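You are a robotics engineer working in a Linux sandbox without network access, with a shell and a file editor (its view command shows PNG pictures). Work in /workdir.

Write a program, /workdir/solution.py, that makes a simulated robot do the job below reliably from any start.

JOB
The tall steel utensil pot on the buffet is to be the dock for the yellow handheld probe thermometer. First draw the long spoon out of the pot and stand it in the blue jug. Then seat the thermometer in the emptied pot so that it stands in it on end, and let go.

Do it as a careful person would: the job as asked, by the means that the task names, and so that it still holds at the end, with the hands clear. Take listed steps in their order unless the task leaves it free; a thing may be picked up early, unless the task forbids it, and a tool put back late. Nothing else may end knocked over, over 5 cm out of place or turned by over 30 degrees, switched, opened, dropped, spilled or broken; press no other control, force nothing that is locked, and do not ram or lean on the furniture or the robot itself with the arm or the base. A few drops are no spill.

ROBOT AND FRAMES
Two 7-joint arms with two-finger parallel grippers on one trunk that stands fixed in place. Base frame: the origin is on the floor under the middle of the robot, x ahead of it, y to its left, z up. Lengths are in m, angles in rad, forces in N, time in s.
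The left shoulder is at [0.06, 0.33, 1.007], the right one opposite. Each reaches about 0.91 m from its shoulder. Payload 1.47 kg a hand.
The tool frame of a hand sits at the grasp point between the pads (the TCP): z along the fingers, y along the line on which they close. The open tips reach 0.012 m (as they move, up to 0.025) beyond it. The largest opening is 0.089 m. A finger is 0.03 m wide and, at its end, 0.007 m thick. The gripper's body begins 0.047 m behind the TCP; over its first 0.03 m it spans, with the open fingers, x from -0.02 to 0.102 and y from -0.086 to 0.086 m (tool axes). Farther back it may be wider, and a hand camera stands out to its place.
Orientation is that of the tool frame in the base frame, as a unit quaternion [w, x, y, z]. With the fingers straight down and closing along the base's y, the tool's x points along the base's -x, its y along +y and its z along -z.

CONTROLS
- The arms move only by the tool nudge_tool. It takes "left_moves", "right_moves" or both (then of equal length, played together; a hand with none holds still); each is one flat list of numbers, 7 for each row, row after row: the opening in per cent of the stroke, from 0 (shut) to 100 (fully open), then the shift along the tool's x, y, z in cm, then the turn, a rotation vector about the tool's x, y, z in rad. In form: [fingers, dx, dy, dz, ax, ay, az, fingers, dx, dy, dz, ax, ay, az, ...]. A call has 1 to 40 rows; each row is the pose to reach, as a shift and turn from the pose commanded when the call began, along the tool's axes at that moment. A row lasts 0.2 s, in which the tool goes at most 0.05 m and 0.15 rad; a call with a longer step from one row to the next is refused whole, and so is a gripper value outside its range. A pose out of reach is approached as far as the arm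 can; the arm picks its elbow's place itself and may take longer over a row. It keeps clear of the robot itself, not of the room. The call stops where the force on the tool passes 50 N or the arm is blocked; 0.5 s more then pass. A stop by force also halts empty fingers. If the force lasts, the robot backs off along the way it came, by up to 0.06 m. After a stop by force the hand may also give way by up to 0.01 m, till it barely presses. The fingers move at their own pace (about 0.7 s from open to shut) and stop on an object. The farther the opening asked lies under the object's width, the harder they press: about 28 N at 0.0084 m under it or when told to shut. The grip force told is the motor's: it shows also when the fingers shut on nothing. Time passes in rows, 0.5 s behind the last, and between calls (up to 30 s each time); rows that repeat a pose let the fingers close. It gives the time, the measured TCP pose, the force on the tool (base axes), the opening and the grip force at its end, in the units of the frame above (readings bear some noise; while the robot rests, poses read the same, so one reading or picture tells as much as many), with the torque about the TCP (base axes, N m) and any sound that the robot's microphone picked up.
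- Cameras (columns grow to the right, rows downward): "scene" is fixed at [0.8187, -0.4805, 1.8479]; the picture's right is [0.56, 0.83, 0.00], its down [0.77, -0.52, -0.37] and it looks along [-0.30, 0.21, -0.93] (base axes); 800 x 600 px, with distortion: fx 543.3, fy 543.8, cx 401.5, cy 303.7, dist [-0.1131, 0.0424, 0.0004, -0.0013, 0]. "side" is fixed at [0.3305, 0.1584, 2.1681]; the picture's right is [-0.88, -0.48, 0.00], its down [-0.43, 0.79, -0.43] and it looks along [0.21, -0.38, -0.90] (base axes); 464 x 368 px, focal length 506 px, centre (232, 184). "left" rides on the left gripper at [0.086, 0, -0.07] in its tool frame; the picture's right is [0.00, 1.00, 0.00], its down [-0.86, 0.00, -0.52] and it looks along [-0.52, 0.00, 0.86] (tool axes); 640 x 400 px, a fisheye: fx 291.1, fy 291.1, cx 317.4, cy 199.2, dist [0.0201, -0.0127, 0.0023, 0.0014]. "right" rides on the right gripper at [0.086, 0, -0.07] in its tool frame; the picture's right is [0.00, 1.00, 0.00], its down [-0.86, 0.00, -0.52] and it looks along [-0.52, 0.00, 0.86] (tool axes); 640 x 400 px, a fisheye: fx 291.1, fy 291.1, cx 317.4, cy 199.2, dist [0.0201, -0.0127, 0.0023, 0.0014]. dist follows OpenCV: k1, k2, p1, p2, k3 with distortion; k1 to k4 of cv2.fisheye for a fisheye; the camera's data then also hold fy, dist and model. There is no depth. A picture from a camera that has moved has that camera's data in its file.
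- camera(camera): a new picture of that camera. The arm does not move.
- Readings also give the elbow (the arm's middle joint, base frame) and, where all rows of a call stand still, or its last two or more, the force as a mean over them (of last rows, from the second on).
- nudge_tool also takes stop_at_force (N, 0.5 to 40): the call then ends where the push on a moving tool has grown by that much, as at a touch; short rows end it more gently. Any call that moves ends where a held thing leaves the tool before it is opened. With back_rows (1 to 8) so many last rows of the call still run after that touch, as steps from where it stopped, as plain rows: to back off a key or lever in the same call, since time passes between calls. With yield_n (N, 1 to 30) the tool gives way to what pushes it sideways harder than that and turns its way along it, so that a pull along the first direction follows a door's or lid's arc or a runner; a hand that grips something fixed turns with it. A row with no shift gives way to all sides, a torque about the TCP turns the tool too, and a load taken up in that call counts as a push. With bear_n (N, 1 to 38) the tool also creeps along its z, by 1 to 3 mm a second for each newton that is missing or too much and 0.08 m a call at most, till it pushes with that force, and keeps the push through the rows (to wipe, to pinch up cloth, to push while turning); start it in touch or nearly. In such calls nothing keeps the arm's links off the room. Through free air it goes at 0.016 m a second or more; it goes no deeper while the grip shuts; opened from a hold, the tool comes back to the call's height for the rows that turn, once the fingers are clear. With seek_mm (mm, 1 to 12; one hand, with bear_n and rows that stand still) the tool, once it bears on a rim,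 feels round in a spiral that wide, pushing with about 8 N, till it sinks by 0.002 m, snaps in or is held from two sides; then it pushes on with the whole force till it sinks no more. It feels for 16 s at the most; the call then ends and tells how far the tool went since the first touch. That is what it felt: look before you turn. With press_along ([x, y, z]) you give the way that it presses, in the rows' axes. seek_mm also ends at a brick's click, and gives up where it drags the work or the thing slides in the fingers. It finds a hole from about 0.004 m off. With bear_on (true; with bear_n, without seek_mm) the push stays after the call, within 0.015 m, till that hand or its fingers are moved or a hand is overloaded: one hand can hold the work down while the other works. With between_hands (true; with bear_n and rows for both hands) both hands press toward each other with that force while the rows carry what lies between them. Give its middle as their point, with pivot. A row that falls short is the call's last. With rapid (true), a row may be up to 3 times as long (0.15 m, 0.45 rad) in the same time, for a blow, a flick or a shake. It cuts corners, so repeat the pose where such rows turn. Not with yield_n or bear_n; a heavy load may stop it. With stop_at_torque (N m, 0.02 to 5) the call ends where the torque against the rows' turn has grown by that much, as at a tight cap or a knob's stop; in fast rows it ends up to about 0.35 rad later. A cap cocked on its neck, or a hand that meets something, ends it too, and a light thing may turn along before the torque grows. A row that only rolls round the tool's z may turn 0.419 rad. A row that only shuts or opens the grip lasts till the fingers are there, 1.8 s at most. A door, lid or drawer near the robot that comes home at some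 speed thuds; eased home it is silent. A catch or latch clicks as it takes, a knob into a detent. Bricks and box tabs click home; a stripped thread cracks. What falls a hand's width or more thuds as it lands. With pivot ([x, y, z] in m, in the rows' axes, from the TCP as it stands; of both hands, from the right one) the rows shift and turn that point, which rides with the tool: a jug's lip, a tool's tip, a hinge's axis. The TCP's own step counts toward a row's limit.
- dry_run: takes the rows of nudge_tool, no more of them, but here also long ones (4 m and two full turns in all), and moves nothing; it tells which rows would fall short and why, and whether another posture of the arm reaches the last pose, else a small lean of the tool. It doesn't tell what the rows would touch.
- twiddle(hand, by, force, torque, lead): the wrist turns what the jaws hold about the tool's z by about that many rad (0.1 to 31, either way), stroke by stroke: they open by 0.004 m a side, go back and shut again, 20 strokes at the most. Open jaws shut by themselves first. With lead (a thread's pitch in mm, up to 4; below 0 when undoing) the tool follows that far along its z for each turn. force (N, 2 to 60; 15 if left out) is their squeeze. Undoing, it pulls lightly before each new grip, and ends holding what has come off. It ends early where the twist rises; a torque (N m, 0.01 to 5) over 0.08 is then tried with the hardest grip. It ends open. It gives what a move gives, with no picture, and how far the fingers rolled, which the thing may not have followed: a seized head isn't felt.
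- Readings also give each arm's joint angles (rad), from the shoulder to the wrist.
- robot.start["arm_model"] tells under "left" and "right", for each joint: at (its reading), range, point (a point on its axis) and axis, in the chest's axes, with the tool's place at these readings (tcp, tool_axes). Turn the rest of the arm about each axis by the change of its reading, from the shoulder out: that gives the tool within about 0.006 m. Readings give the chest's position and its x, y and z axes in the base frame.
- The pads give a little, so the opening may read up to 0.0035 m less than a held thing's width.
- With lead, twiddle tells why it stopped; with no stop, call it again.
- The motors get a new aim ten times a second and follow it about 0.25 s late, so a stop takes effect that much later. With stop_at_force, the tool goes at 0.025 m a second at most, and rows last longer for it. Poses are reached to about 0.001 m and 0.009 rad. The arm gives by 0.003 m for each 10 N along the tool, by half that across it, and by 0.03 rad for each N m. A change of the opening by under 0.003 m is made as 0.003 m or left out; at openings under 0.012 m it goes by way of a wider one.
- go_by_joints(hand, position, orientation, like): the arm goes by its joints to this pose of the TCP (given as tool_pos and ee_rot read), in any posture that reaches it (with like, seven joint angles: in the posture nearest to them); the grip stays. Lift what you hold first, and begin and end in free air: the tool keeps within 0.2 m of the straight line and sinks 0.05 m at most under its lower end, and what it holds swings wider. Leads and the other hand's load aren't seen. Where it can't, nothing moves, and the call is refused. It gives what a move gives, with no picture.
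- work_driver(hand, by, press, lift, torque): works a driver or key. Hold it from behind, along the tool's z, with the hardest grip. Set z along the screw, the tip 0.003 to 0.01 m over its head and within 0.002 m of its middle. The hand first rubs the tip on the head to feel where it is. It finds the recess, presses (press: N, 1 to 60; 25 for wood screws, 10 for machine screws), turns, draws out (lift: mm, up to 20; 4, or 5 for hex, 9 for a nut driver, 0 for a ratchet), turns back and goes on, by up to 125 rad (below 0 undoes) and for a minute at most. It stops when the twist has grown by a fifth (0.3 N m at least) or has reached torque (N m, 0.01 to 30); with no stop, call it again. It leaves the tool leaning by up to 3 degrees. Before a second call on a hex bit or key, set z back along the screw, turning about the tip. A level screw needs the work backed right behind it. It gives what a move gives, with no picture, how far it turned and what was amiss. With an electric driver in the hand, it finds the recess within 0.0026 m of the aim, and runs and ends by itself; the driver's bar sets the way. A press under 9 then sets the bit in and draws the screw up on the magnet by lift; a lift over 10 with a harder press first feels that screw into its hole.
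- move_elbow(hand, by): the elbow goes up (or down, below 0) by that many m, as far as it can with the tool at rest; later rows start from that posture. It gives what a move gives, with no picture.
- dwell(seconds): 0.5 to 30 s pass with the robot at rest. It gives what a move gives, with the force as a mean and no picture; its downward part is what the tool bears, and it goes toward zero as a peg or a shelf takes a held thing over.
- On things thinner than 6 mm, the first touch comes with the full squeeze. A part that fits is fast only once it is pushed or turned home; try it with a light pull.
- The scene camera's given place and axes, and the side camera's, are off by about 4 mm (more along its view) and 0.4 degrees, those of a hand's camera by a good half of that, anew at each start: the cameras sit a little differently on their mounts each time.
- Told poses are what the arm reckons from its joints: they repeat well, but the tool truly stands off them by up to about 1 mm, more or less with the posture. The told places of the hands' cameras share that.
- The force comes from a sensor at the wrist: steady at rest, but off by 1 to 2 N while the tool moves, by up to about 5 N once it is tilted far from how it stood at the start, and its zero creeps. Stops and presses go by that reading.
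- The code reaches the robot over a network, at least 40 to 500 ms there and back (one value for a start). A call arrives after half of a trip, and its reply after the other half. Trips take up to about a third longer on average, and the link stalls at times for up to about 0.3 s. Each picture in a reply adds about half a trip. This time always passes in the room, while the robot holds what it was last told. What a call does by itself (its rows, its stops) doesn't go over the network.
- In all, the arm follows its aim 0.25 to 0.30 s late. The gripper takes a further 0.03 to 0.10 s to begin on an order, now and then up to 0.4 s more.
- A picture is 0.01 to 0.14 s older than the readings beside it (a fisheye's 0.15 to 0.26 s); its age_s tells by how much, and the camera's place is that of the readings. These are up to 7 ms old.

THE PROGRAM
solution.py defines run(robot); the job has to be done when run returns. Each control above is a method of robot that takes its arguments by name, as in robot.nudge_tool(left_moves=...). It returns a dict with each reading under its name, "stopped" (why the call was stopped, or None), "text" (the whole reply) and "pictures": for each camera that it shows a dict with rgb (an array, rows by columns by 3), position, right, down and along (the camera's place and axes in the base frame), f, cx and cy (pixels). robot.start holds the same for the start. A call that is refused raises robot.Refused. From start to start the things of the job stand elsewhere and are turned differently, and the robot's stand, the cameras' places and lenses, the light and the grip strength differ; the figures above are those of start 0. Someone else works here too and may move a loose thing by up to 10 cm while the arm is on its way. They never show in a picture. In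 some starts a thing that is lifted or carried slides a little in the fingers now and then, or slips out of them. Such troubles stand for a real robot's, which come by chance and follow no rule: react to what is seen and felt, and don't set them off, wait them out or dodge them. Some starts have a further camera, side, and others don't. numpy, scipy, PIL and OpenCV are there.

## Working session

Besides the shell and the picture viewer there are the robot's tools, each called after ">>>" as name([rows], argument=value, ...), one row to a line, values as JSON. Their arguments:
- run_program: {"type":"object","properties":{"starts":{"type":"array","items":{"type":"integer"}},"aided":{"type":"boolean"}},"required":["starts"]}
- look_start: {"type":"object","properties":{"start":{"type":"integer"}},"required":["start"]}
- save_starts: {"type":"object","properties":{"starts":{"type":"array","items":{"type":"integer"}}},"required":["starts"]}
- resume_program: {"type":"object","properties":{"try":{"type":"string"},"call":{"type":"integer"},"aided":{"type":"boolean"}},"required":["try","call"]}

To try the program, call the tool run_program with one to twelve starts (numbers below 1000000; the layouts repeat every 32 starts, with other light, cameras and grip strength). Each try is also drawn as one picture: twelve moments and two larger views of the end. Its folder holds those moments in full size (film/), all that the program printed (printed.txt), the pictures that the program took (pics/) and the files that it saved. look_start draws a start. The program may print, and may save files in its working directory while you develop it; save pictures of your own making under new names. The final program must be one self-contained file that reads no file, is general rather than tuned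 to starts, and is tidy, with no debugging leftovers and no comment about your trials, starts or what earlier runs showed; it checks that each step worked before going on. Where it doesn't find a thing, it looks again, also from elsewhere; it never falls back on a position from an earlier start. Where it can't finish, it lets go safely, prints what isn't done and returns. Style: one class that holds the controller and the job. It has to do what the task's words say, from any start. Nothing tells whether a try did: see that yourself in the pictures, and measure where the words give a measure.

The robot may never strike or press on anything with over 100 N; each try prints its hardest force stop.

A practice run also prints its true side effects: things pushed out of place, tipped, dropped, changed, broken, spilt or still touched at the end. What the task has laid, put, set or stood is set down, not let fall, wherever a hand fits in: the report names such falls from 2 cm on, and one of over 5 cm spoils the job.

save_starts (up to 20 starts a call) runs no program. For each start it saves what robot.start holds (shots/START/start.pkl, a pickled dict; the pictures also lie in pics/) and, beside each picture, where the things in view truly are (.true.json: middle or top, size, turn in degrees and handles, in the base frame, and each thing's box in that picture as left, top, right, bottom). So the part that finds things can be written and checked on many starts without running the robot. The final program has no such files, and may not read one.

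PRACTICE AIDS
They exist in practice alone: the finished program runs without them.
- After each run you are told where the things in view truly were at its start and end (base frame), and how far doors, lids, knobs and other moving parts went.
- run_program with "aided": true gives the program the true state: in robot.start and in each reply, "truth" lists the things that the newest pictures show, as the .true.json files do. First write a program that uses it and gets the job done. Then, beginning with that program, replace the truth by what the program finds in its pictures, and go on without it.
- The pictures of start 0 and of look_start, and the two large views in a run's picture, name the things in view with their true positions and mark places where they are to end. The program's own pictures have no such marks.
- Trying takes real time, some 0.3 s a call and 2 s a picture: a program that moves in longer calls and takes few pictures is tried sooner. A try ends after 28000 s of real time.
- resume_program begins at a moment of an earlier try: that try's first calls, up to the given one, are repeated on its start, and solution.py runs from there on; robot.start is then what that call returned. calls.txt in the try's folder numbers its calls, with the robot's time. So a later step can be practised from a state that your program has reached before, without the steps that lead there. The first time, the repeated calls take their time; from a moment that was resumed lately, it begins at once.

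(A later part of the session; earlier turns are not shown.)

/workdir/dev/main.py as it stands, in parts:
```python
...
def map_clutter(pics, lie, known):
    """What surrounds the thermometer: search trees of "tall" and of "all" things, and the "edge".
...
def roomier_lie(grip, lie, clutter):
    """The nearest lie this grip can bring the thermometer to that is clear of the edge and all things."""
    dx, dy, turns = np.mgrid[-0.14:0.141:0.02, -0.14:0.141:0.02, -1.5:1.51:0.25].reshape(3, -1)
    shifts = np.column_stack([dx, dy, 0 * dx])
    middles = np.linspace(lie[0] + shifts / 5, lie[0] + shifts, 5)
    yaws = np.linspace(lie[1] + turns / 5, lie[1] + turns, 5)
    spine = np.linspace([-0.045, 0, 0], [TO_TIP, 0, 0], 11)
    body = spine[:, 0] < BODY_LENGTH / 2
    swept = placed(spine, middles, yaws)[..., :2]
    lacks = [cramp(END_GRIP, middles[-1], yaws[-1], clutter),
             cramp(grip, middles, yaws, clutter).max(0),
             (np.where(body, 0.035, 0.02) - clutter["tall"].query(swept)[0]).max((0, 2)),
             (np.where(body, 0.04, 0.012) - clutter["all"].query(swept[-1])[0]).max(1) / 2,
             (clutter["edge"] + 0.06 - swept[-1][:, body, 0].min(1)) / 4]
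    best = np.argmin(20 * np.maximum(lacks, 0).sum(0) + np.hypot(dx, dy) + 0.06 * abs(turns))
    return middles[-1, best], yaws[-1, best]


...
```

```bash
cd /workdir && cat dev/main.py | sed -n 400,800p; cat dev/wrap.py dev/build.sh dev/brief.sh
```

```text
        self.follow([(np.array([0.30, max(point[1], 0.22), 1.30]), axes)], hand="left")
        self.move(at_height(SHOULDER + [0.28, 0.03, 0], 1.28), self.pose()[1])

    def move_spoon(self):
        spoon = find_standing_spoon(self.inspect("pot"), "pot", self.vessels["pot"])
        if spoon:
            self.draw_spoon(*spoon)
            self.stand_in("jug", rest=0.039)
        spoon = find_standing_spoon(self.inspect("jug"), "jug", self.vessels["jug"])
        if not spoon:
            raise RuntimeError("the spoon is not to be seen in the jug")
        self.spoon_top = spoon[0] + SPOON_LENGTH * spoon[1]

    def dock_thermometer(self):
        survey = self.survey_thermometer()
        if survey:
            lie, clutter = survey
            if cramp(END_GRIP, *lie, clutter) > 0:
                lie = self.shift_thermometer(lie, clutter)
            flat = self.take_thermometer(lie, clutter)
            self.stand_in("pot", rest=0.040 if flat else 0.035)
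        if not thermometer_stands(self.inspect("pot"), self.vessels["pot"]):
            raise RuntimeError("the thermometer is not to be seen in the pot")

    # Handling

    def draw_spoon(self, foot, axis):
        """Takes the spoon by the top of its flat handle and lifts it out of the pot."""
        pot = self.vessels["pot"]
        handle = foot + (SPOON_LENGTH - 0.032) * axis
        straight = bearing(pot - SHOULDER)
        options = []
        for azimuth in straight + np.arange(-15, 36, 5) * DEG:
            for pitch in np.arange(40, 71, 5) * DEG:
                z = frame(azimuth, pitch)[:, 2]
                y = unit(np.cross(z, axis))
                pose = handle - 0.008 * z, np.column_stack([np.cross(y, z), y, z])
                askew = abs(wrap(2 * (azimuth - bearing(handle - pot)))) / 2
                cost = (askew + 0.4 * abs(azimuth - straight) + abs(np.arccos(-z @ axis) - 60 * DEG)
                        + 3 * max(0, pitch - 60 * DEG) + 100 * overreach(*pose))
                options.append((cost, azimuth, pose))
        _, azimuth, (point, axes) = min(options, key=lambda option: option[0])

        near = point - 0.08 * axes[:, 2]
        self.swing(*within_reach(at_height(near, CLEAR_Z + 0.04), axes))
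        self.move(near, axes)
        rims = find_rims(self.look(), "pot", around(pot, 0.08))
        if not rims or apart(rims[0][1], pot) > 0.01:
            raise RuntimeError("the pot is no longer where it was seen")
        self.set_opening(0.045)
        self.close_in(point, axes)
        self.grasp(foot, axis, thinnest=0.0012, thickest=0.013)
        self.move(point + 0.015 * UP, axes, step=0.008)
        self.move(*self.holding(pot + 0.025 * UP - 0.01 * heading(azimuth), azimuth), step=0.02)

    def take_thermometer(self, lie, clutter):
        """Takes the thermometer so that its probe can hang down. Tells whether it lay flat."""
        lie = self.straddle(END_GRIP, lie)
        self.set_opening(BODY_WIDTH - 0.004)
        flat = self.state["right_grasp_force"] > 8
        grip = END_GRIP if flat else EDGEWISE_GRIP
        if not flat:
            self.set_opening(0.05)
            self.close_in(*grip_pose(grip, lie))
        tip = lie[0] + TO_TIP * heading(lie[1])
        across, height = (BODY_WIDTH, BODY_DEPTH) if flat else (BODY_DEPTH, BODY_WIDTH)
        self.grasp(tip + height / 2 * UP, -heading(lie[1]), across - 0.005, across + 0.005)
        self.bring_clear(grip, lie, clutter)
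        self.rise()
        return flat

    def shift_thermometer(self, lie, clutter):
        """Lays the thermometer down again where the hand has room at its end. Returns its new lie."""
        grip = min(SHIFTING_GRIPS, key=lambda grip: cramp(grip, *lie, clutter))
        lie = self.straddle(grip, lie)
        self.grasp(lie[0], UP, BODY_DEPTH - 0.005, BODY_WIDTH + 0.005)
        lie = self.bring_clear(grip, lie, clutter)
        self.touch_down(*grip_pose(grip, lie, -0.008))
        self.release()
        return lie

    def bring_clear(self, grip, lie, clutter):
        """Lifts the gripped thermometer a little and brings it over open wood. Returns the lie below it."""
        goal = roomier_lie(grip, lie, clutter)
        self.follow([grip_pose(grip, lie, 0.025), grip_pose(grip, goal, 0.025)], step=0.012)
        return goal

    def straddle(self, grip, lie):
        """Lowers the open fingers around the thermometer, watching it on the way. Returns its lie."""
        point, axes = grip_pose(grip, lie)
        self.rise()
        self.swing(*within_reach(at_height(point, CLEAR_Z + 0.07), axes))
        self.opening = STRADDLE
        self.move(point + 0.14 * UP, axes)
        seen = next((body for body, _ in yellow_bodies(self.look(), around(lie[0], 0.1))
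                     if apart(body[0], lie[0]) < 0.015 and abs(wrap(body[1] - lie[1])) < 10 * DEG), None)
        if not seen:
            raise RuntimeError("the thermometer is no longer where it was seen")
        self.close_in(*grip_pose(grip, seen, 0.04))
        if not still_lies(self.look(), seen):
            raise RuntimeError("the thermometer is no longer where it was seen")
        self.close_in(*grip_pose(grip, seen))
        return seen

    def stand_in(self, vessel, rest):
        """Stands the held thing in a vessel, passing the rim's level `rest` beyond the middle.

        It is let go when it already leans on the far rim, as a fall onto the rim makes its foot skid.
        """
        lean = np.clip(self.load[1] - 64 * DEG, 9 * DEG, 22 * DEG)  # More lean keeps the wrist higher.
        for _ in range(3):
            centre, azimuth = self.locate(vessel)
            ahead = heading(azimuth)
            foot = at_height(centre, VESSEL_FLOOR) + (rest - (centre[2] - VESSEL_FLOOR) * np.tan(lean)) * ahead
            over = self.holding(centre + 0.035 * UP, azimuth)
            self.follow([within_reach(*self.holding(at_height(centre - 0.06 * ahead, CLEAR_Z), azimuth)), over],
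                        step=0.025)
            entry = [self.holding(centre - 0.03 * UP, azimuth), self.holding(foot + 0.03 * UP, azimuth, lean)]
            if not self.follow(entry, step=0.01, guard=4) and self.over_inside(vessel):
                self.touch_down(*self.holding(foot - 0.025 * UP, azimuth, lean))
                self.release()
                return
            self.move(*over, step=0.02)
        raise RuntimeError(f"the way into the {vessel} was not found")

    def holding(self, foot, azimuth, lean=0.0):
        """The pose that puts the held thing's foot here, with its top leaning toward the azimuth."""
        axes = frame(azimuth, self.load[1] - lean)
        return foot - axes @ self.load[0], axes

    def grasp(self, foot, axis, thinnest, thickest):
        """Shuts the fingers on a thing and notes how it sits in them."""
        opening = self.opening
        self.set_opening(0.0)
        if not thinnest < self.state["right_finger_gap"] < thickest:
            self.set_opening(max(opening, 0.045))
            raise RuntimeError("the fingers missed their grip")
        point, axes = self.source = self.pose()
        self.load = axes.T @ (foot - point), np.arctan2(axes[:, 0] @ axis, -axes[:, 2] @ axis)

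    def release(self):
        self.load = None
        self.set_opening(min(self.state["right_finger_gap"] + 0.028, STROKE))
        point, axes = self.pose()
        self.move(point - 0.07 * axes[:, 2], axes, step=0.015)

    # Looking

    def look(self, camera="right"):
        if camera == "right":
            self.command("dwell", seconds=0.5)  # The picture lags, so the hand has to be at rest.
        return self.robot.camera(camera=camera)["pictures"][camera]

    def search(self):
        """Yields the pictures of all cameras, with the hand at one lookout after another."""
        for lookout in LOOKOUTS:
            self.go_to_lookout(lookout)
            yield [self.look(camera) for camera in ["right"] + self.fixed_cameras]

    def go_to_lookout(self, lookout):
        self.travel(at_height(SHOULDER + 0.40 * heading(lookout), 1.30), lookout, 35 * DEG)

    def guesses(self, vessel):
        """Yields places where a vessel may stand, starting with where it was seen last."""
        if vessel in self.vessels:
            yield self.vessels[vessel]
        for pics in self.search():
            rims = [rim for pic in pics for rim in find_rims(pic, vessel, BUFFET) if rim[0] > 0.3]
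            support = [sum(score ** 2 for score, other in rims if apart(other, centre) < 0.03)
                       for _, centre in rims]
            if rims:
                yield rims[np.argmax(support)][1]

    def locate(self, vessel):
        """Measures a vessel's rim from nearby. Returns its centre and the azimuth to work from."""
        for guess in self.guesses(vessel):
            azimuth = self.facing(guess)
            self.travel(at_height(guess - 0.16 * heading(azimuth), 1.27), azimuth, 38 * DEG)
            rims = find_rims(self.look(), vessel, around(guess, 0.17))
            if rims and rims[0][0] > 0.43:
                if vessel not in self.vessels or apart(self.vessels[vessel], rims[0][1]) > 0.007:
                    self.vessels[vessel] = rims[0][1]  # Otherwise the finer measure from above holds.
                return self.vessels[vessel], self.facing(self.vessels[vessel])
        raise RuntimeError(f"the {vessel} was not found")

    def facing(self, centre):
        """The azimuth that leaves the arm at ease at a vessel and clear of the spoon in the jug."""
        straight = bearing(centre - SHOULDER)
        azimuths = straight + np.arange(-20, 91, 2) * DEG
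        wrists = centre - 0.28 * heading(azimuths)
        stretch = apart(wrists, SHOULDER)
        cost = abs(azimuths - straight - 15 * DEG) + 60 * abs(stretch - np.clip(stretch, 0.27, 0.555))
        if self.spoon_top is not None:
            arm = np.vstack([np.linspace(SHOULDER, wrists, 20), np.linspace(wrists, (wrists + centre) / 2, 8)])
            cost += 15 * np.maximum(0.14 - apart(arm, self.spoon_top).min(0), 0)
        return azimuths[cost.argmin()]

    def inspect(self, vessel):
        """Pictures down into a vessel from three places."""
        centre, azimuth = self.locate(vessel)
        pics, centres = [], []
        for roll in np.array([-13, 0, 13]) * DEG:
            swivel = turn(roll * heading(azimuth))
            eye = at_height(centre - 0.05 * heading(azimuth), CLEAR_Z + 0.03)
            self.move(*within_reach(centre + swivel @ (eye - centre), swivel @ frame(azimuth, 38 * DEG)))
            pics.append(self.look())
            rims = find_rims(pics[-1], vessel, around(centre, 0.08))
            if not rims or rims[0][0] < 0.33 or apart(rims[0][1], centre) > 0.012:
                raise RuntimeError(f"the {vessel} is no longer where it was seen")
            centres.append(rims[0][1])
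        self.vessels[vessel] = np.mean(centres, 0)
        return pics

    def over_inside(self, vessel):
        """Whether the view between the knuckles falls on the vessel rather than the bare buffet."""
        point, axes = self.pose()
        window = level((-0.003, 0.003, -0.003, 0.003), -0.028, 0.001) @ axes.T + point
        if vessel == "jug":
            return shows(self.look(), "blue", window).mean() > 0.3
        return shows(self.look(), "wood", window).mean() < 0.7

    def survey_thermometer(self):
        """The lie of the thermometer and maps of the clutter around it, or None if it is not seen."""
        for pics in self.search():
            for guess in filter(None, (find_lying_thermometer(pic, BUFFET) for pic in pics)):
                azimuth = bearing(guess[0] - SHOULDER)
                over = SHOULDER + max(apart(guess[0], SHOULDER) - 0.03, 0.30) * heading(azimuth)
                views = []
                for aside in (0.12, -0.12, 0.0):
                    eye = at_height(over + aside * heading(azimuth + np.pi / 2), CLEAR_Z + 0.07)
                    self.travel(eye, azimuth, 22 * DEG)
                    views.append(self.look())
                lie = find_lying_thermometer(views[-1], around(guess[0], 0.2))
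                if lie:
                    pot_wall = self.vessels["pot"] + 0.055 * heading(np.arange(0, 360, 15) * DEG)
                    return (lie, *map_clutter(views, lie, np.vstack([pot_wall, self.spoon_top])))
        return None

    # Moving

    def pose(self, hand="right"):
        w, x, y, z = self.state[hand + "_ee_rot"]
        return np.array(self.state[hand + "_tool_pos"]), Rotation.from_quat([x, y, z, w]).as_matrix()

    def command(self, control, **arguments):
        """Calls a control, keeps its readings and checks that a held thing is still held."""
        self.state = getattr(self.robot, control)(**arguments)
        stopped = self.state["stopped"] or ""
        if self.load and ("left the tool" in stopped or self.state["right_finger_gap"] < 0.001):
            self.load = None
            raise RuntimeError("the held thing slipped out of the fingers")
        return stopped

    def set_opening(self, opening):
        self.opening = opening
        self.command("nudge_tool", right_moves=[100 * opening / STROKE, 0, 0, 0, 0, 0, 0] * 2)

    def follow(self, poses, step=0.04, guard=None, hand="right"):
        """Moves through the poses by `step` a row. Tells whether a touch of `guard` N stopped it."""
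        path = [self.pose(hand)]
        for point, axes in poses:
            start, start_axes = path[-1]
            swivel = Rotation.from_matrix(axes @ start_axes.T).as_rotvec()
            count = int(max(np.linalg.norm(point - start), 0.3 * np.linalg.norm(swivel)) / step) + 1
            path += [(start + k * (point - start), turn(k * swivel) @ start_axes)
                     for k in np.arange(1, count + 1) / count]
        options = {"stop_at_force": guard} if guard else {}
        for first in range(1, len(path), 40):
            start, start_axes = self.pose(hand)
            rows = [[100 * self.opening / STROKE, *(100 * (point - start) @ start_axes),
                     *Rotation.from_matrix(start_axes.T @ axes).as_rotvec()]
                    for point, axes in path[first:first + 40]]
            stopped = self.command("nudge_tool", **{hand + "_moves": np.ravel(rows).tolist()}, **options)
            if guard and "force" in stopped:
                return True
            if stopped:
                raise RuntimeError(stopped)
        return False

    def move(self, point, axes, step=0.04, guard=None):
        return self.follow([(point, axes)], step, guard)

    def close_in(self, point, axes):
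        """Moves gently to a pose among the things and checks that it got there."""
        self.move(point, axes, step=0.01, guard=4)
        if np.linalg.norm(self.pose()[0] - point) > 0.008:
            raise RuntimeError("the hand did not get to its grip")

    def touch_down(self, point, axes):
        """Lowers the held thing until it meets its support twice at the same height."""
        height = np.inf
        for _ in range(TRIES):
            if not self.move(point, axes, step=0.002, guard=2):
                break
            if height - self.pose()[0][2] < 0.002:
                return
            height = self.pose()[0][2]
        raise RuntimeError("the held thing met no support")

    def rise(self):
        """Lifts the hand, and what it holds, above the things on the buffet."""
        point, axes = self.pose()
        lowest = point[2] + ((axes @ self.load[0])[2] if self.load else -0.05)
        if lowest < CLEAR_Z - 0.005:
            self.follow([within_reach(point + k * (CLEAR_Z - lowest) * UP, axes) for k in (0.3, 0.6, 1.0)],
                        step=0.02 if self.load else 0.04)

    def travel(self, point, azimuth, pitch):
        """Goes to a pose high over the buffet; a held thing sets the height."""
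        self.rise()
        if self.load:
            self.carry(point, azimuth, pitch)
            return
        if self.opening < STROKE:
            self.set_opening(STROKE)
        self.swing(*within_reach(point, frame(azimuth, pitch)))

    def swing(self, point, axes):
        """Takes the empty hand through free air to a pose, in a posture with the elbow up."""
        arm = bearing(point - FLANGE * axes[:, 2] - SHOULDER)
        roll = np.clip(wrap(arm - bearing(axes[:, 1]) - np.pi / 2), -2.7, 2.7)
        orientation = np.roll(Rotation.from_matrix(axes).as_quat(), 1)
        stopped = self.command("go_by_joints", hand="right", position=point.tolist(),
                               orientation=orientation.tolist(),
                               like=[float(arm), -0.3, 0.0, 1.6, 0.0, 1.3, float(roll)])
        if stopped:
            raise RuntimeError(stopped)

    def carry(self, point, azimuth, pitch):
        """Carries the held thing with its foot above everything, turning the way the wrist can."""
        start, axes = self.pose()
        unwound = bearing(start - SHOULDER) - self.state["right_joint angles"][6]
        start_azimuth = unwound + wrap(bearing(axes[:, 1]) + np.pi / 2 - unwound)
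        straight = bearing(point - SHOULDER)
        poses = []
        for x, y, *angles in np.linspace([*start[:2], start_azimuth, np.arcsin(axes[2, 0])],
                                         [*point[:2], straight + wrap(azimuth - straight), pitch], 9)[1:]:
            axes = frame(*angles)
            poses.append(within_reach(np.array([x, y, CLEAR_Z - (axes @ self.load[0])[2]]), axes))
        self.follow(poses, step=0.03)
        if self.state["right_elbow"][2] < 1.2:
            self.command("move_elbow", hand="right", by=0.15)


def run(robot):
    Job(robot).run()


# ---- development logging (not part of the final program) ----
import time as _time
np.set_printoptions(precision=4, suppress=True, linewidth=220)
def _log(*a):
    with open('log.txt', 'a') as f: print(*a, file=f)
class _Proxy:
    def __init__(s, r): s.r = r; s.start = r.start; s.Refused = r.Refused; s.n = 0
    def __getattr__(s, name):
        def call(**k):
            s.n += 1
            try: l = getattr(s.r, name)(**k)
            except s.r.Refused as e:
                _log(s.n, 'REFUSED', name, e); raise
            if name == 'camera':
                t = l.get('truth') or []
                if isinstance(t, dict): t = t['things']
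                _log(s.n, '   camera', k['camera'], [(x['name'], x.get('centre', x.get('top')), x.get('yaw'), x.get('tilt')) for x in t if x['name'] in ('long spoon', 'probe thermometer')])
            elif name != 'dwell':
                _log(s.n, '  ', name[:5], k.get('stop_at_force', ''), 't', l['time_s'], l['right_tool_pos'], 'q', np.round(l['right_joint angles'], 2).tolist(), 'F', l['right_ft_force'], 'gap', l['right_finger_gap'], l['right_grasp_force'], 'elb', l['right_elbow'][2], ('STOP ' + l['stopped']) if l['stopped'] else '', [('SOUND', v) for kk, v in l.items() if 'sound' in kk or 'heard' in kk] or '')
            return l
        return call
def _trace(owner, name, show=lambda r: r):
    f = owner[name] if isinstance(owner, dict) else getattr(owner, name)
    def g(*a, **k):
        if not isinstance(owner, dict): _log('>', name, [x for x in a if isinstance(x, str)])
        try: r = f(*a, **k)
        except RuntimeError as e:
            if name in ('move_spoon', 'dock_thermometer', 'clear_arms', 'recover'): _log('TROUBLE', name, e); print('trouble:', name, e)
            raise
        if isinstance(owner, dict) or r is not None: _log('<', name, [x for x in a if isinstance(x, str)], show(r))
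        return r
    if isinstance(owner, dict): owner[name] = g
    else: setattr(owner, name, g)
_trace(globals(), 'find_rims', lambda r: [(round(float(s), 2), p[:2]) for s, p in r[:2]])
for _n in ('find_standing_spoon', 'thermometer_stands', 'find_lying_thermometer', 'still_lies', 'roomier_lie'): _trace(globals(), _n)
for _n in ('move_spoon', 'dock_thermometer', 'clear_arms', 'recover', 'draw_spoon', 'take_thermometer', 'shift_thermometer', 'stand_in', 'over_inside', 'locate', 'touch_down', 'release'): _trace(Job, _n)
_trace(Job, 'survey_thermometer', lambda r: (r[0], 'room', cramp(END_GRIP, *r[0], r[1]), r[1]['edge']))
def run(robot):
    Job(_Proxy(robot)).run()
cd /workdir/dev
sed 's/^    best = score.argmax()$/    best = score.argmax(); _log("spoon score", score[best], "next", score[apart(ends, ends[best]) > 0.025].max(), "grip", feet[best] + 0.203 * axes[best])/' main.py | cat - wrap.py > ../solution.py
# usage: brief.sh NNN
for d in /workdir/runs/$1_start*; do echo "== $(basename $d)"; grep -h "spoon score\|TROUBLE\|REFUSED\|roomier\|room'\|False\|SOUND\|blocked" $d/log.txt | sed 's/array//g; s/np.float64//g; s/ q \[[^]]*\]//; s/\([0-9]\.[0-9][0-9][0-9]\)[0-9]*/\1/g; s/  */ /g' | cut -c1-200; done
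```

```bash
cd /workdir && python3 - <<'E'
p='dev/main.py'; s=open(p).read()
s=s.replace('(np.where(body, 0.035, 0.02) - clutter["tall"].query(swept)[0]).max((0, 2)),','(np.where(body, 0.04, 0.032) - clutter["tall"].query(swept)[0]).max((0, 2)),')
open(p,'w').write(s)
E
sh dev/build.sh; ls runs | tail -5
```

```text
007_start6
007_start7
007_start8
008_start8
009_start8
```

>>> run_program(starts=[6,7,13,16], aided=true)

```text
start 6: the program crashed; ended at 120 s after 74 calls; force stops 0; side effects: none; picture: runs/010_start6/film.png
truly, at the start (base frame, m): long spoon middle [0.822, -0.315, 1.02], turned 117.0 degrees; probe thermometer middle [0.328, -0.552, 0.909], turned -84.0 degrees; utensil pot top [0.838, -0.346, 0.904], turned 97.0 degrees; enamel jug middle [0.425, -0.333, 0.975], turned -156.0 degrees; thermometer button middle [0.319, -0.467, 0.921], slid to -0.0 (shut 0.0, open 0.003); margarine tub lid middle [0.468, 0.069, 0.961], turned -66.0 degrees; cheese slice middle [0.349, 0.089, 0.927], turned 66.0 degrees; jam pouch middle [0.591, -0.339, 0.977], turned -96.0 degrees; cheese slice middle [0.351, 0.087, 0.918], turned -12.0 degrees; cheese slice middle [0.349, 0.109, 0.924], turned 40.0 degrees; cheese slice middle [0.361, 0.1, 0.921], turned 14.0 degrees; bread tongs middle [0.556, -0.492, 0.907], turned -5.0 degrees; cream cheese tub lid middle [0.468, 0.164, 0.981], turned -75.0 degrees; cheese slice middle [0.347, 0.107, 0.915], turned -38.0 degrees; cheese slice middle [0.353, 0.087, 0.909], turned -90.0 degrees; bread tongs arm middle [0.561, -0.473, 0.907], turned to -0.0 degrees (shut 0.0, open 14.0)
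truly, at the end (base frame, m): long spoon middle [0.424, -0.312, 1.021], turned -133.0 degrees; spare jug top [0.403, -0.342, 0.905], turned -156.0 degrees; probe thermometer middle [0.328, -0.552, 0.909], turned -84.0 degrees; utensil pot top [0.838, -0.346, 0.904], turned 98.0 degrees; thermometer button middle [0.319, -0.467, 0.921], slid to -0.0 (shut 0.0, open 0.003); enamel jug middle [0.424, -0.333, 0.975], turned -156.0 degrees; cream cheese tub lid middle [0.468, 0.164, 0.981], turned -75.0 degrees; cheese slice middle [0.349, 0.109, 0.924], turned 40.0 degrees; cheese slice middle [0.349, 0.089, 0.927], turned 66.0 degrees; bread tongs middle [0.556, -0.492, 0.907], turned -5.0 degrees; cheese slice middle [0.361, 0.1, 0.921], turned 14.0 degrees; cheese slice middle [0.347, 0.107, 0.915], turned -38.0 degrees; cream cheese tub middle [0.468, 0.164, 0.943], turned -75.0 degrees; cake cover middle [0.536, -0.724, 0.984], turned -132.0 degrees; margarine tub lid middle [0.468, 0.069, 0.961], turned -66.0 degrees; cheese slice middle [0.351, 0.087, 0.918], turned -12.0 degrees
truly, parts that move: thermometer button slides from 0 (shut) to 3 (open) mm: -0 at the start, -0 to -0 on the way, -0 at the end; bread tongs arm turns from 0 (shut) to 14 (open) degrees: -0 at the start, -0 to -0 on the way, -0 at the end; bread box lid turns from 0 (shut) to 88 (open) degrees: -0 at the start, -0 to -0 on the way, -0 at the end; toaster browning dial turns from 0 (shut) to 250 (open) degrees: 100 at the start, 100 to 100 on the way, 100 at the end; toaster cancel button slides from 0 (shut) to 2 (open) mm: -0 at the start, -0 to -0 on the way, -0 at the end; toaster oven temperature dial turns from 0 (shut) to 270 (open) degrees: -0 at the start, -0 to -0 on the way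, -0 at the end
Traceback (most recent call last):
  File "solution.py", line 786, in run
    Job(_Proxy(robot)).run()
    ~~~~~~~~~~~~~~~~~~~~~~^^
  File "solution.py", line 366, in run
    trouble = self.persist(step)
  File "solution.py", line 376, in persist
    step()
    ~~~~^^
  File "solution.py", line 773, in g
    try: r = f(*a, **k)
             ~^^^^^^^^^
  File "solution.py", line 414, in dock_thermometer
    survey = self.survey_thermometer()
  File "solution.py", line 777, in g
    if isinstance(owner, dict) or r is not None: _log('<', name, [x for x in a if isinstance(x, str)], show(r))
                                                                                                       ~~~~^^^
  File "solution.py", line 784, in <lambda>
    _trace(Job, 'survey_thermometer', lambda r: (r[0], 'room', cramp(END_GRIP, *r[0], r[1]), r[1]['edge']))
                                                               ~~~~~^^^^^^^^^^^^^^^^^^^^^^^
  File "solution.py", line 323, in cramp
    lacks = [HAND[:, 3] + 0.018 - clutter["tall"].query(balls)[0], 0.01 - clutter["all"].query(tips)[0],
                                  ~~~~~~~^^^^^^^^
TypeError: string indices must be integers, not 'str'

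start 7: the program crashed; ended at 96 s after 74 calls; force stops 0; side effects: none; picture: runs/010_start7/film.png
truly, at the start (base frame, m): long spoon middle [0.76, -0.126, 1.02], turned 99.0 degrees; spare jug top [0.568, -0.185, 0.905], turned 6.0 degrees; probe thermometer middle [0.45, -0.37, 0.909], turned 10.0 degrees; margarine tub lid middle [0.518, 0.069, 0.961], turned -66.0 degrees; cheese slice middle [0.399, 0.089, 0.927], turned 66.0 degrees; cheese slice middle [0.401, 0.087, 0.918], turned -12.0 degrees; cheese slice middle [0.399, 0.109, 0.924], turned 40.0 degrees; cheese slice middle [0.411, 0.1, 0.921], turned 14.0 degrees; cheese slice middle [0.397, 0.107, 0.915], turned -38.0 degrees; cheese slice middle [0.403, 0.087, 0.909], turned -90.0 degrees; cream cheese tub lid middle [0.518, 0.164, 0.981], turned -75.0 degrees; cheese slice middle [0.41, 0.104, 0.912], turned -64.0 degrees; margarine tub middle [0.518, 0.069, 0.933], turned -66.0 degrees; cheese platter middle [0.458, 0.104, 0.908], turned -90.0 degrees; cream cheese tub middle [0.518, 0.164, 0.943], turned -75.0 degrees; thermometer button middle [0.366, -0.386, 0.921], slid to -0.0 (shut 0.0, open 0.003)
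truly, at the end (base frame, m): long spoon middle [0.599, -0.167, 1.021], turned 31.0 degrees; spare jug top [0.568, -0.185, 0.905], turned 6.0 degrees; probe thermometer middle [0.45, -0.37, 0.909], turned 10.0 degrees; utensil pot top [0.766, -0.16, 0.904], turned 79.0 degrees; thermometer button middle [0.366, -0.386, 0.921], slid to -0.0 (shut 0.0, open 0.003); enamel jug middle [0.545, -0.187, 0.975], turned 6.0 degrees; cream cheese tub lid middle [0.518, 0.164, 0.981], turned -75.0 degrees; jam pouch middle [0.641, -0.339, 0.977], turned -96.0 degrees; cheese slice middle [0.399, 0.109, 0.924], turned 40.0 degrees; cheese slice middle [0.399, 0.089, 0.927], turned 66.0 degrees; cheese slice middle [0.411, 0.1, 0.921], turned 14.0 degrees; cheese slice middle [0.397, 0.107, 0.915], turned -38.0 degrees; cheese slice middle [0.401, 0.087, 0.918], turned -12.0 degrees; cheese slice middle [0.41, 0.104, 0.912], turned -64.0 degrees; bread tongs middle [0.606, -0.492, 0.907], turned -5.0 degrees; bread tongs arm middle [0.611, -0.473, 0.907], turned to -0.0 degrees (shut 0.0, open 14.0)
truly, parts that move: thermometer button slides from 0 (shut) to 3 (open) mm: -0 at the start, -0 to -0 on the way, -0 at the end; toaster lever slides from 0 (shut) to 76 (open) mm: -0 at the start, -0 to -0 on the way, -0 at the end; toaster browning dial turns from 0 (shut) to 250 (open) degrees: 100 at the start, 100 to 100 on the way, 100 at the end; toaster cancel button slides from 0 (shut) to 2 (open) mm: -0 at the start, -0 to -0 on the way, -0 at the end; bread tongs arm turns from 0 (shut) to 14 (open) degrees: -0 at the start, -0 to -0 on the way, -0 at the end
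Traceback (most recent call last):
  File "solution.py", line 786, in run
    Job(_Proxy(robot)).run()
    ~~~~~~~~~~~~~~~~~~~~~~^^
  File "solution.py", line 366, in run
    trouble = self.persist(step)
  File "solution.py", line 376, in persist
    step()
    ~~~~^^
  File "solution.py", line 773, in g
    try: r = f(*a, **k)
             ~^^^^^^^^^
  File "solution.py", line 414, in dock_thermometer
    survey = self.survey_thermometer()
  File "solution.py", line 777, in g
    if isinstance(owner, dict) or r is not None: _log('<', name, [x for x in a if isinstance(x, str)], show(r))
                                                                                                       ~~~~^^^
  File "solution.py", line 784, in <lambda>
    _trace(Job, 'survey_thermometer', lambda r: (r[0], 'room', cramp(END_GRIP, *r[0], r[1]), r[1]['edge']))
                                                               ~~~~~^^^^^^^^^^^^^^^^^^^^^^^
  File "solution.py", line 323, in cramp
    lacks = [HAND[:, 3] + 0.018 - clutter["tall"].query(balls)[0], 0.01 - clutter["all"].query(tips)[0],
                                  ~~~~~~~^^^^^^^^
TypeError: string indices must be integers, not 'str'

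start 13: the program crashed; ended at 119 s after 80 calls; force stops 0; side effects: none; picture: runs/010_start13/film.png
truly, at the start (base frame, m): long spoon middle [0.803, -0.321, 1.02], turned 20.0 degrees; spare jug top [0.42, -0.203, 0.905], turned -19.0 degrees; probe thermometer middle [0.349, -0.369, 0.909], turned -22.0 degrees; utensil pot top [0.77, -0.333, 0.904], turned 0.0 degrees; margarine tub lid middle [0.418, 0.069, 0.961], turned -66.0 degrees; cream cheese tub lid middle [0.418, 0.164, 0.981], turned -75.0 degrees; margarine tub middle [0.418, 0.069, 0.933], turned -66.0 degrees; cheese slice middle [0.299, 0.089, 0.927], turned 66.0 degrees; cheese slice middle [0.311, 0.1, 0.921], turned 14.0 degrees; enamel jug middle [0.398, -0.196, 0.975], turned -19.0 degrees; cheese slice middle [0.301, 0.087, 0.918], turned -12.0 degrees; cheese slice middle [0.299, 0.109, 0.924], turned 40.0 degrees; cream cheese tub middle [0.418, 0.164, 0.943], turned -75.0 degrees; cheese platter middle [0.358, 0.104, 0.908], turned -90.0 degrees; cheese slice middle [0.303, 0.087, 0.909], turned -90.0 degrees; cheese slice middle [0.31, 0.104, 0.912], turned -64.0 degrees
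truly, at the end (base frame, m): long spoon middle [0.438, -0.172, 1.021], turned 65.0 degrees; spare jug top [0.42, -0.203, 0.905], turned -19.0 degrees; probe thermometer middle [0.349, -0.369, 0.909], turned -22.0 degrees; utensil pot top [0.77, -0.333, 0.904], turned 0.0 degrees; enamel jug middle [0.398, -0.196, 0.975], turned -19.0 degrees; thermometer button middle [0.27, -0.337, 0.921], slid to -0.0 (shut 0.0, open 0.003); jam pouch middle [0.541, -0.339, 0.977], turned -96.0 degrees; cream cheese tub lid middle [0.418, 0.164, 0.981], turned -75.0 degrees; jam pouch middle [0.593, -0.339, 0.977], turned -96.0 degrees; bread tongs arm middle [0.511, -0.473, 0.907], turned to -0.0 degrees (shut 0.0, open 14.0); bread tongs middle [0.506, -0.492, 0.907], turned -5.0 degrees; cream cheese tub middle [0.418, 0.164, 0.943], turned -75.0 degrees; margarine tub lid middle [0.418, 0.069, 0.961], turned -66.0 degrees; wooden caddy middle [0.591, -0.339, 0.93], turned -90.0 degrees; cheese slice middle [0.299, 0.109, 0.924], turned 40.0 degrees; cheese slice middle [0.299, 0.089, 0.927], turned 66.0 degrees
truly, parts that move: thermometer button slides from 0 (shut) to 3 (open) mm: -0 at the start, -0 to -0 on the way, -0 at the end; bread tongs arm turns from 0 (shut) to 14 (open) degrees: -0 at the start, -0 to -0 on the way, -0 at the end; bread box lid turns from 0 (shut) to 88 (open) degrees: -0 at the start, -0 to -0 on the way, -0 at the end; toaster lever slides from 0 (shut) to 76 (open) mm: -0 at the start, -0 to -0 on the way, -0 at the end; toaster browning dial turns from 0 (shut) to 250 (open) degrees: 100 at the start, 100 to 100 on the way, 100 at the end; toaster cancel button slides from 0 (shut) to 2 (open) mm: -0 at the start, -0 to -0 on the way,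 -0 at the end
Traceback (most recent call last):
  File "solution.py", line 786, in run
    Job(_Proxy(robot)).run()
    ~~~~~~~~~~~~~~~~~~~~~~^^
  File "solution.py", line 366, in run
    trouble = self.persist(step)
  File "solution.py", line 376, in persist
    step()
    ~~~~^^
  File "solution.py", line 773, in g
    try: r = f(*a, **k)
             ~^^^^^^^^^
  File "solution.py", line 414, in dock_thermometer
    survey = self.survey_thermometer()
  File "solution.py", line 777, in g
    if isinstance(owner, dict) or r is not None: _log('<', name, [x for x in a if isinstance(x, str)], show(r))
                                                                                                       ~~~~^^^
  File "solution.py", line 784, in <lambda>
    _trace(Job, 'survey_thermometer', lambda r: (r[0], 'room', cramp(END_GRIP, *r[0], r[1]), r[1]['edge']))
                                                               ~~~~~^^^^^^^^^^^^^^^^^^^^^^^
  File "solution.py", line 323, in cramp
    lacks = [HAND[:, 3] + 0.018 - clutter["tall"].query(balls)[0], 0.01 - clutter["all"].query(tips)[0],
                                  ~~~~~~~^^^^^^^^
TypeError: string indices must be integers, not 'str'

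start 16: the program crashed; ended at 273 s after 143 calls; force stops 0; side effects: none; picture: runs/010_start16/film.png
truly, at the start (base frame, m): long spoon middle [0.831, -0.294, 1.02], turned -71.0 degrees; spare jug top [0.433, -0.139, 0.905], turned -138.0 degrees; probe thermometer middle [0.363, -0.405, 0.909], turned -12.0 degrees; utensil pot top [0.82, -0.261, 0.904], turned -91.0 degrees; margarine tub lid middle [0.418, 0.069, 0.961], turned -66.0 degrees; enamel jug middle [0.45, -0.124, 0.975], turned -138.0 degrees; margarine tub middle [0.418, 0.069, 0.933], turned -66.0 degrees; cream cheese tub lid middle [0.418, 0.164, 0.981], turned -75.0 degrees; cheese slice middle [0.299, 0.089, 0.927], turned 66.0 degrees; cheese slice middle [0.311, 0.1, 0.921], turned 14.0 degrees; cheese slice middle [0.301, 0.087, 0.918], turned -12.0 degrees; cheese slice middle [0.299, 0.109, 0.924], turned 40.0 degrees; cheese platter middle [0.358, 0.104, 0.908], turned -90.0 degrees; cheese slice middle [0.303, 0.087, 0.909], turned -90.0 degrees; cheese slice middle [0.31, 0.104, 0.912], turned -64.0 degrees; cream cheese tub middle [0.418, 0.164, 0.943], turned -75.0 degrees
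truly, at the end (base frame, m): long spoon middle [0.445, -0.105, 1.021], turned 67.0 degrees; spare jug top [0.433, -0.139, 0.905], turned -138.0 degrees; probe thermometer middle [0.363, -0.405, 0.909], turned -12.0 degrees; utensil pot top [0.82, -0.262, 0.904], turned -90.0 degrees; thermometer button middle [0.28, -0.388, 0.921], slid to -0.0 (shut 0.0, open 0.003); jam pouch middle [0.541, -0.338, 0.977], turned -96.0 degrees; cream cheese tub lid middle [0.418, 0.164, 0.981], turned -75.0 degrees; bread tongs middle [0.506, -0.492, 0.907], turned -5.0 degrees; bread tongs arm middle [0.511, -0.473, 0.907], turned to -0.0 degrees (shut 0.0, open 14.0); jam pouch middle [0.593, -0.338, 0.977], turned -96.0 degrees; cream cheese tub middle [0.418, 0.164, 0.943], turned -75.0 degrees; margarine tub lid middle [0.418, 0.069, 0.961], turned -66.0 degrees; cheese slice middle [0.299, 0.109, 0.924], turned 40.0 degrees; enamel jug middle [0.45, -0.124, 0.975], turned -138.0 degrees; cheese slice middle [0.299, 0.089, 0.927], turned 66.0 degrees; cheese slice middle [0.311, 0.1, 0.921], turned 14.0 degrees
truly, parts that move: thermometer button slides from 0 (shut) to 3 (open) mm: -0 at the start, -0 to -0 on the way, -0 at the end; bread tongs arm turns from 0 (shut) to 14 (open) degrees: -0 at the start, -0 to -0 on the way, -0 at the end; toaster browning dial turns from 0 (shut) to 250 (open) degrees: 100 at the start, 100 to 100 on the way, 100 at the end; toaster cancel button slides from 0 (shut) to 2 (open) mm: -0 at the start, -0 to -0 on the way, -0 at the end; toaster lever slides from 0 (shut) to 76 (open) mm: -0 at the start, -0 to -0 on the way, -0 at the end; bread box lid turns from 0 (shut) to 88 (open) degrees: -0 at the start, -0 to -0 on the way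, -0 at the end
trouble: move_spoon the way into the jug was not found
Traceback (most recent call last):
  File "solution.py", line 786, in run
    Job(_Proxy(robot)).run()
    ~~~~~~~~~~~~~~~~~~~~~~^^
  File "solution.py", line 366, in run
    trouble = self.persist(step)
  File "solution.py", line 376, in persist
    step()
    ~~~~^^
  File "solution.py", line 773, in g
    try: r = f(*a, **k)
             ~^^^^^^^^^
  File "solution.py", line 414, in dock_thermometer
    survey = self.survey_thermometer()
  File "solution.py", line 777, in g
    if isinstance(owner, dict) or r is not None: _log('<', name, [x for x in a if isinstance(x, str)], show(r))
                                                                                                       ~~~~^^^
  File "solution.py", line 784, in <lambda>
    _trace(Job, 'survey_thermometer', lambda r: (r[0], 'room', cramp(END_GRIP, *r[0], r[1]), r[1]['edge']))
                                                               ~~~~~^^^^^^^^^^^^^^^^^^^^^^^
  File "solution.py", line 323, in cramp
    lacks = [HAND[:, 3] + 0.018 - clutter["tall"].query(balls)[0], 0.01 - clutter["all"].query(tips)[0],
                                  ~~~~~~~^^^^^^^^
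TypeError: string indices must be integers, not 'str'
```

```bash
cd /workdir && python3 - <<'E'
p='dev/main.py'; s=open(p).read()
s=s.replace('return (lie, *map_clutter(views, lie, np.vstack([pot_wall, self.spoon_top])))','return lie, map_clutter(views, lie, np.vstack([pot_wall, self.spoon_top]))')
open(p,'w').write(s)
E
sh dev/build.sh; sh dev/brief.sh 010; grep -n "stand_in" runs/010_start16/log.txt; sed -n '/> stand_in/,/TROUBLE/p' runs/010_start16/log.txt | sed 's/ q \[[^]]*\]//' | cut -c1-200 | head -60; python3 -m pyflakes dev/main.py
```

```text
== 010_start13
spoon score 0.424 next 0.337 grip [ 0.820 -0.317 1.104]
< over_inside ['jug'] False
spoon score 0.407 next 0.188 grip [ 0.447 -0.161 1.105]
== 010_start16
spoon score 0.470 next 0.262 grip [ 0.835 -0.309 1.104]
< over_inside ['jug'] False
< over_inside ['jug'] False
< over_inside ['jug'] False
TROUBLE move_spoon the way into the jug was not found
spoon score 0.409 next 0.255 grip [ 0.827 -0.312 1.104]
< over_inside ['jug'] False
spoon score 0.337 next 0.181 grip [ 0.452 -0.092 1.102]
== 010_start6
spoon score 0.611 next 0.319 grip [ 0.819 -0.301 1.104]
spoon score 0.414 next 0.149 grip [ 0.430 -0.302 1.105]
== 010_start7
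spoon score 0.562 next 0.232 grip [ 0.758 -0.115 1.105]
spoon score 0.409 next 0.127 grip [ 0.609 -0.164 1.105]
38:> stand_in ['jug']
125:> stand_in ['jug']
> stand_in ['jug']
> locate ['jug']
29    nudge  t 48.2 [0.7674, -0.261, 1.3721] F [0.1, 0.5, 0.2] gap 0.0029 22.9 elb 1.255  
30    nudge  t 52.3 [0.4528, -0.2623, 1.3575] F [-0.1, 0.7, 0.1] gap 0.0029 23.4 elb 1.2911  
32    camera right [('long spoon', [0.418, -0.269, 1.274], 10.0, 24), ('probe thermometer', [0.363, -0.405, 0.909], -12.0, 0)]
33    camera scene [('long spoon', [0.418, -0.269, 1.274], 10.0, 24), ('probe thermometer', [0.363, -0.405, 0.909], -12.0, 0)]
34    camera side [('long spoon', [0.418, -0.269, 1.274], 10.0, 24), ('probe thermometer', [0.363, -0.405, 0.909], -12.0, 0)]
< find_rims ['jug'] [(0.85, array([ 0.431 , -0.1395]))]
< find_rims ['jug'] [(0.87, array([ 0.4285, -0.1412]))]
< find_rims ['jug'] [(0.85, array([ 0.4306, -0.1351])), (0.35, array([ 0.4322, -0.1878]))]
35    nudge  t 59.5 [0.3691, -0.2869, 1.3604] F [0.2, 0.4, -0.1] gap 0.0029 23.4 elb 1.298  
37    camera right [('long spoon', [0.356, -0.316, 1.276], 67.0, 21), ('probe thermometer', [0.363, -0.405, 0.909], -12.0, 0)]
< find_rims ['jug'] [(0.86, array([ 0.4325, -0.1386]))]
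< locate ['jug'] (array([ 0.4325, -0.1386,  1.05  ]), np.float64(1.1727855514078098))
38    nudge  t 63.9 [0.4275, -0.1437, 1.2929] F [-0.1, 0.7, 0.0] gap 0.0029 22.9 elb 1.2799  
39    nudge 4 t 71.3 [0.4463, -0.1005, 1.1408] F [0.1, 0.2, -0.1] gap 0.0029 23.3 elb 1.2848  
> over_inside ['jug']
41    camera right [('long spoon', [0.442, -0.111, 1.051], 67.0, 7), ('probe thermometer', [0.363, -0.405, 0.909], -12.0, 0)]
< over_inside ['jug'] False
42    nudge  t 75.6 [0.428, -0.1438, 1.2928] F [0.2, 0.6, -0.1] gap 0.0029 23.7 elb 1.2799  
> locate ['jug']
43    nudge  t 77.7 [0.428, -0.1438, 1.3719] F [0.2, 0.5, -0.3] gap 0.0029 23.9 elb 1.291  
44    nudge  t 80.1 [0.3703, -0.2866, 1.3591] F [0.0, -0.1, -0.5] gap 0.0029 23.5 elb 1.2968  
46    camera right [('long spoon', [0.359, -0.315, 1.274], 67.0, 20), ('probe thermometer', [0.363, -0.405, 0.909], -12.0, 0)]
< find_rims ['jug'] [(0.86, array([ 0.4322, -0.1389]))]
< locate ['jug'] (array([ 0.4325, -0.1386,  1.05  ]), np.float64(1.1727855514078098))
47    nudge  t 84.5 [0.4279, -0.1448, 1.2927] F [0.1, 0.2, 0.1] gap 0.0029 23.6 elb 1.28  
48    nudge 4 t 91.9 [0.4458, -0.0995, 1.1394] F [0.0, 0.6, 0.2] gap 0.0029 23.3 elb 1.285  
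> over_inside ['jug']
50    camera right [('long spoon', [0.442, -0.11, 1.05], 67.0, 7), ('probe thermometer', [0.363, -0.405, 0.909], -12.0, 0)]
< over_inside ['jug'] False
51    nudge  t 96.4 [0.4285, -0.1447, 1.2931] F [-0.2, 0.5, 0.0] gap 0.0029 24.1 elb 1.2801  
> locate ['jug']
52    nudge  t 98.4 [0.4283, -0.1446, 1.3716] F [0.4, 0.3, -0.2] gap 0.0029 23.7 elb 1.291  
53    nudge  t 101.0 [0.3704, -0.2865, 1.3598] F [0.0, 0.6, 0.0] gap 0.0029 23.4 elb 1.2969  
55    camera right [('long spoon', [0.359, -0.316, 1.275], 67.0, 21), ('probe thermometer', [0.363, -0.405, 0.909], -12.0, 0)]
< find_rims ['jug'] [(0.87, array([ 0.4322, -0.1389]))]
< locate ['jug'] (array([ 0.4325, -0.1386,  1.05  ]), np.float64(1.1727855514078098))
56    nudge  t 105.3 [0.4274, -0.1441, 1.292] F [0.1, 0.7, 0.1] gap 0.0029 23.4 elb 1.28  
57    nudge 4 t 112.8 [0.446, -0.0996, 1.1409] F [0.2, 0.4, 0.3] gap 0.0029 23.7 elb 1.284  
> over_inside ['jug']
59    camera right [('long spoon', [0.442, -0.11, 1.05], 67.0, 7), ('probe thermometer', [0.363, -0.405, 0.909], -12.0, 0)]
< over_inside ['jug'] False
60    nudge  t 116.8 [0.4285, -0.1436, 1.2935] F [0.1, 0.5, -0.1] gap 0.0029 23.6 elb 1.2809  
TROUBLE move_spoon the way into the jug was not found
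> stand_in ['jug']
> locate ['jug']
94    nudge  t 191.0 [0.7586, -0.2637, 1.3716] F [0.2, 0.7, 0.1] gap 0.0029 23.6 elb 1.255  
95    nudge  t 195.0 [0.3704, -0.2879, 1.3604] F [0.5, 0.4, -0.2] gap 0.0029 24.3 elb 1.299  
97    camera right [('long spoon', [0.36, -0.312, 1.275], 67.0, 21), ('probe thermometer', [0.363, -0.405, 0.909], -12.0, 0)]
< find_rims ['jug'] [(0.87, array([ 0.4322, -0.1391]))]
< locate ['jug'] (array([ 0.4325, -0.1386,  1.05  ]), np.float64(1.1727855514078098))
98    nudge  t 199.3 [0.4294, -0.1439, 1.2912] F [0.2, 0.5, 0.0] gap 0.0029 24.4 elb 1.2699  
99    nudge 4 t 206.7 [0.4485, -0.0989, 1.1401] F [0.2, 0.5, 0.3] gap 0.0029 23.9 elb 1.2579  
> over_inside ['jug']
101    camera right [('long spoon', [0.446, -0.106, 1.051], 67.0, 9), ('probe thermometer', [0.363, -0.405, 0.909], -12.0, 0)]
< over_inside ['jug'] False
102    nudge  t 210.8 [0.4291, -0.1445, 1.2915] F [0.2, 0.4, 0.1] gap 0.0029 23.8 elb 1.2699  
> locate ['jug']
103    nudge  t 212.8 [0.4287, -0.1436, 1.3723] F [0.3, 0.5, 0.4] gap 0.0029 23.9 elb 1.285  
python3.13: No module named pyflakes
```

```bash
cd /workdir && ls runs/010_start16/pics | grep png | tr '\n' ' '; cat dev/data.py; cat dev/mont.py; grep -n "over_inside" -A1 runs/010_start*/log.txt | grep camera | cut -c1-80; head -5 runs/010_start16/calls.txt
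```

```text
000_left.png 000_right.png 000_scene.png 000_side.png 006_right.png 007_scene.png 008_side.png 012_right.png 015_right.png 019_right.png 023_right.png 028_right.png 040_right.png 041_scene.png 042_side.png 046_right.png 051_right.png 057_right.png 063_right.png 069_right.png 075_right.png 096_right.png 099_right.png 102_right.png 106_right.png 110_right.png 121_right.png 126_right.png 132_right.png 137_right.png 147_right.png 150_right.png 153_right.png 157_right.png 161_right.png 162_scene.png 163_side.png 166_right.png 169_right.png 172_right.png import json,glob,os,cv2,numpy as np
np.set_printoptions(precision=3,suppress=True,linewidth=200)
def load(png):
    p=json.load(open(png[:-4]+'.json')); p['rgb']=cv2.imread(png)[...,::-1].copy()
    for k in('position','right','down','along'): p[k]=np.array(p[k])
    p['file']=png.replace('/workdir/',''); return p
def hd(d): return np.array([np.cos(np.radians(d)),np.sin(np.radians(d)),0])
def truth(s):
    T={}
    for f in glob.glob(f'/workdir/shots/{s%32}/pics/*.true.json'):
        for t in json.load(open(f))['things']: T[t['name']]=t
    sp=T['long spoon']
    pot=np.array(T['utensil pot']['top']) if 'utensil pot' in T else np.array(sp['centre'])-0.035*hd(sp['yaw'])
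    jug=np.array(T['spare jug']['top']) if 'spare jug' in T else np.array(T['enamel jug']['centre'])+0.023*hd(T['enamel jug']['yaw'])
    pot[2]=1.06;jug[2]=1.05
    return dict(pot=pot,jug=jug,spoon=sp,th=T['probe thermometer'])
def shots(): return sorted(int(d.split('/')[-2]) for d in glob.glob('/workdir/shots/*/start.pkl'))
def runs(*pre): return [(int(d.split('start')[-1]),d) for p in pre for d in sorted(glob.glob(f'/workdir/runs/{p}_start*'))]
def pics(d,cam): return sorted(glob.glob(f'{d}/pics/*_{cam}.png'))
import cv2,sys,numpy as np
def mont(files,out,cols=2,w=None):
    ims=[cv2.imread(f) if isinstance(f,str) else f for f in files]
    if w: ims=[cv2.resize(i,(w,int(i.shape[0]*w/i.shape[1])),interpolation=cv2.INTER_AREA if w<i.shape[1] else cv2.INTER_CUBIC) for i in ims]
    H=max(i.shape[0] for i in ims);W=max(i.shape[1] for i in ims)
    rows=-(-len(ims)//cols); M=np.zeros((rows*H,cols*W,3),np.uint8)
    for k,i in enumerate(ims): M[k//cols*H:k//cols*H+i.shape[0],k%cols*W:k%cols*W+i.shape[1]]=i
    cv2.imwrite(out,M)
if __name__=='__main__': mont(sys.argv[4:],sys.argv[1],int(sys.argv[2]),int(sys.argv[3]) or None)
runs/010_start13/log.txt-51-39    camera right [('long spoon', [0.439, -0.174, 1
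runs/010_start13/log.txt-63-48    camera right [('long spoon', [0.437, -0.173, 1
runs/010_start16/log.txt-55-41    camera right [('long spoon', [0.442, -0.111, 1
runs/010_start16/log.txt-67-50    camera right [('long spoon', [0.442, -0.11, 1.
runs/010_start16/log.txt-79-59    camera right [('long spoon', [0.442, -0.11, 1.
runs/010_start16/log.txt-135-101    camera right [('long spoon', [0.446, -0.106,
runs/010_start16/log.txt-147-110    camera right [('long spoon', [0.445, -0.108,
runs/010_start6/log.txt-55-41    camera right [('long spoon', [0.43, -0.315, 1.0
runs/010_start7/log.txt-55-41    camera right [('long spoon', [0.599, -0.167, 1.
1 2.4 s nudge_tool
2 4.4 s nudge_tool
3 8.4 s go_by_joints
4 9.8 s dwell
5 10.0 s camera
```

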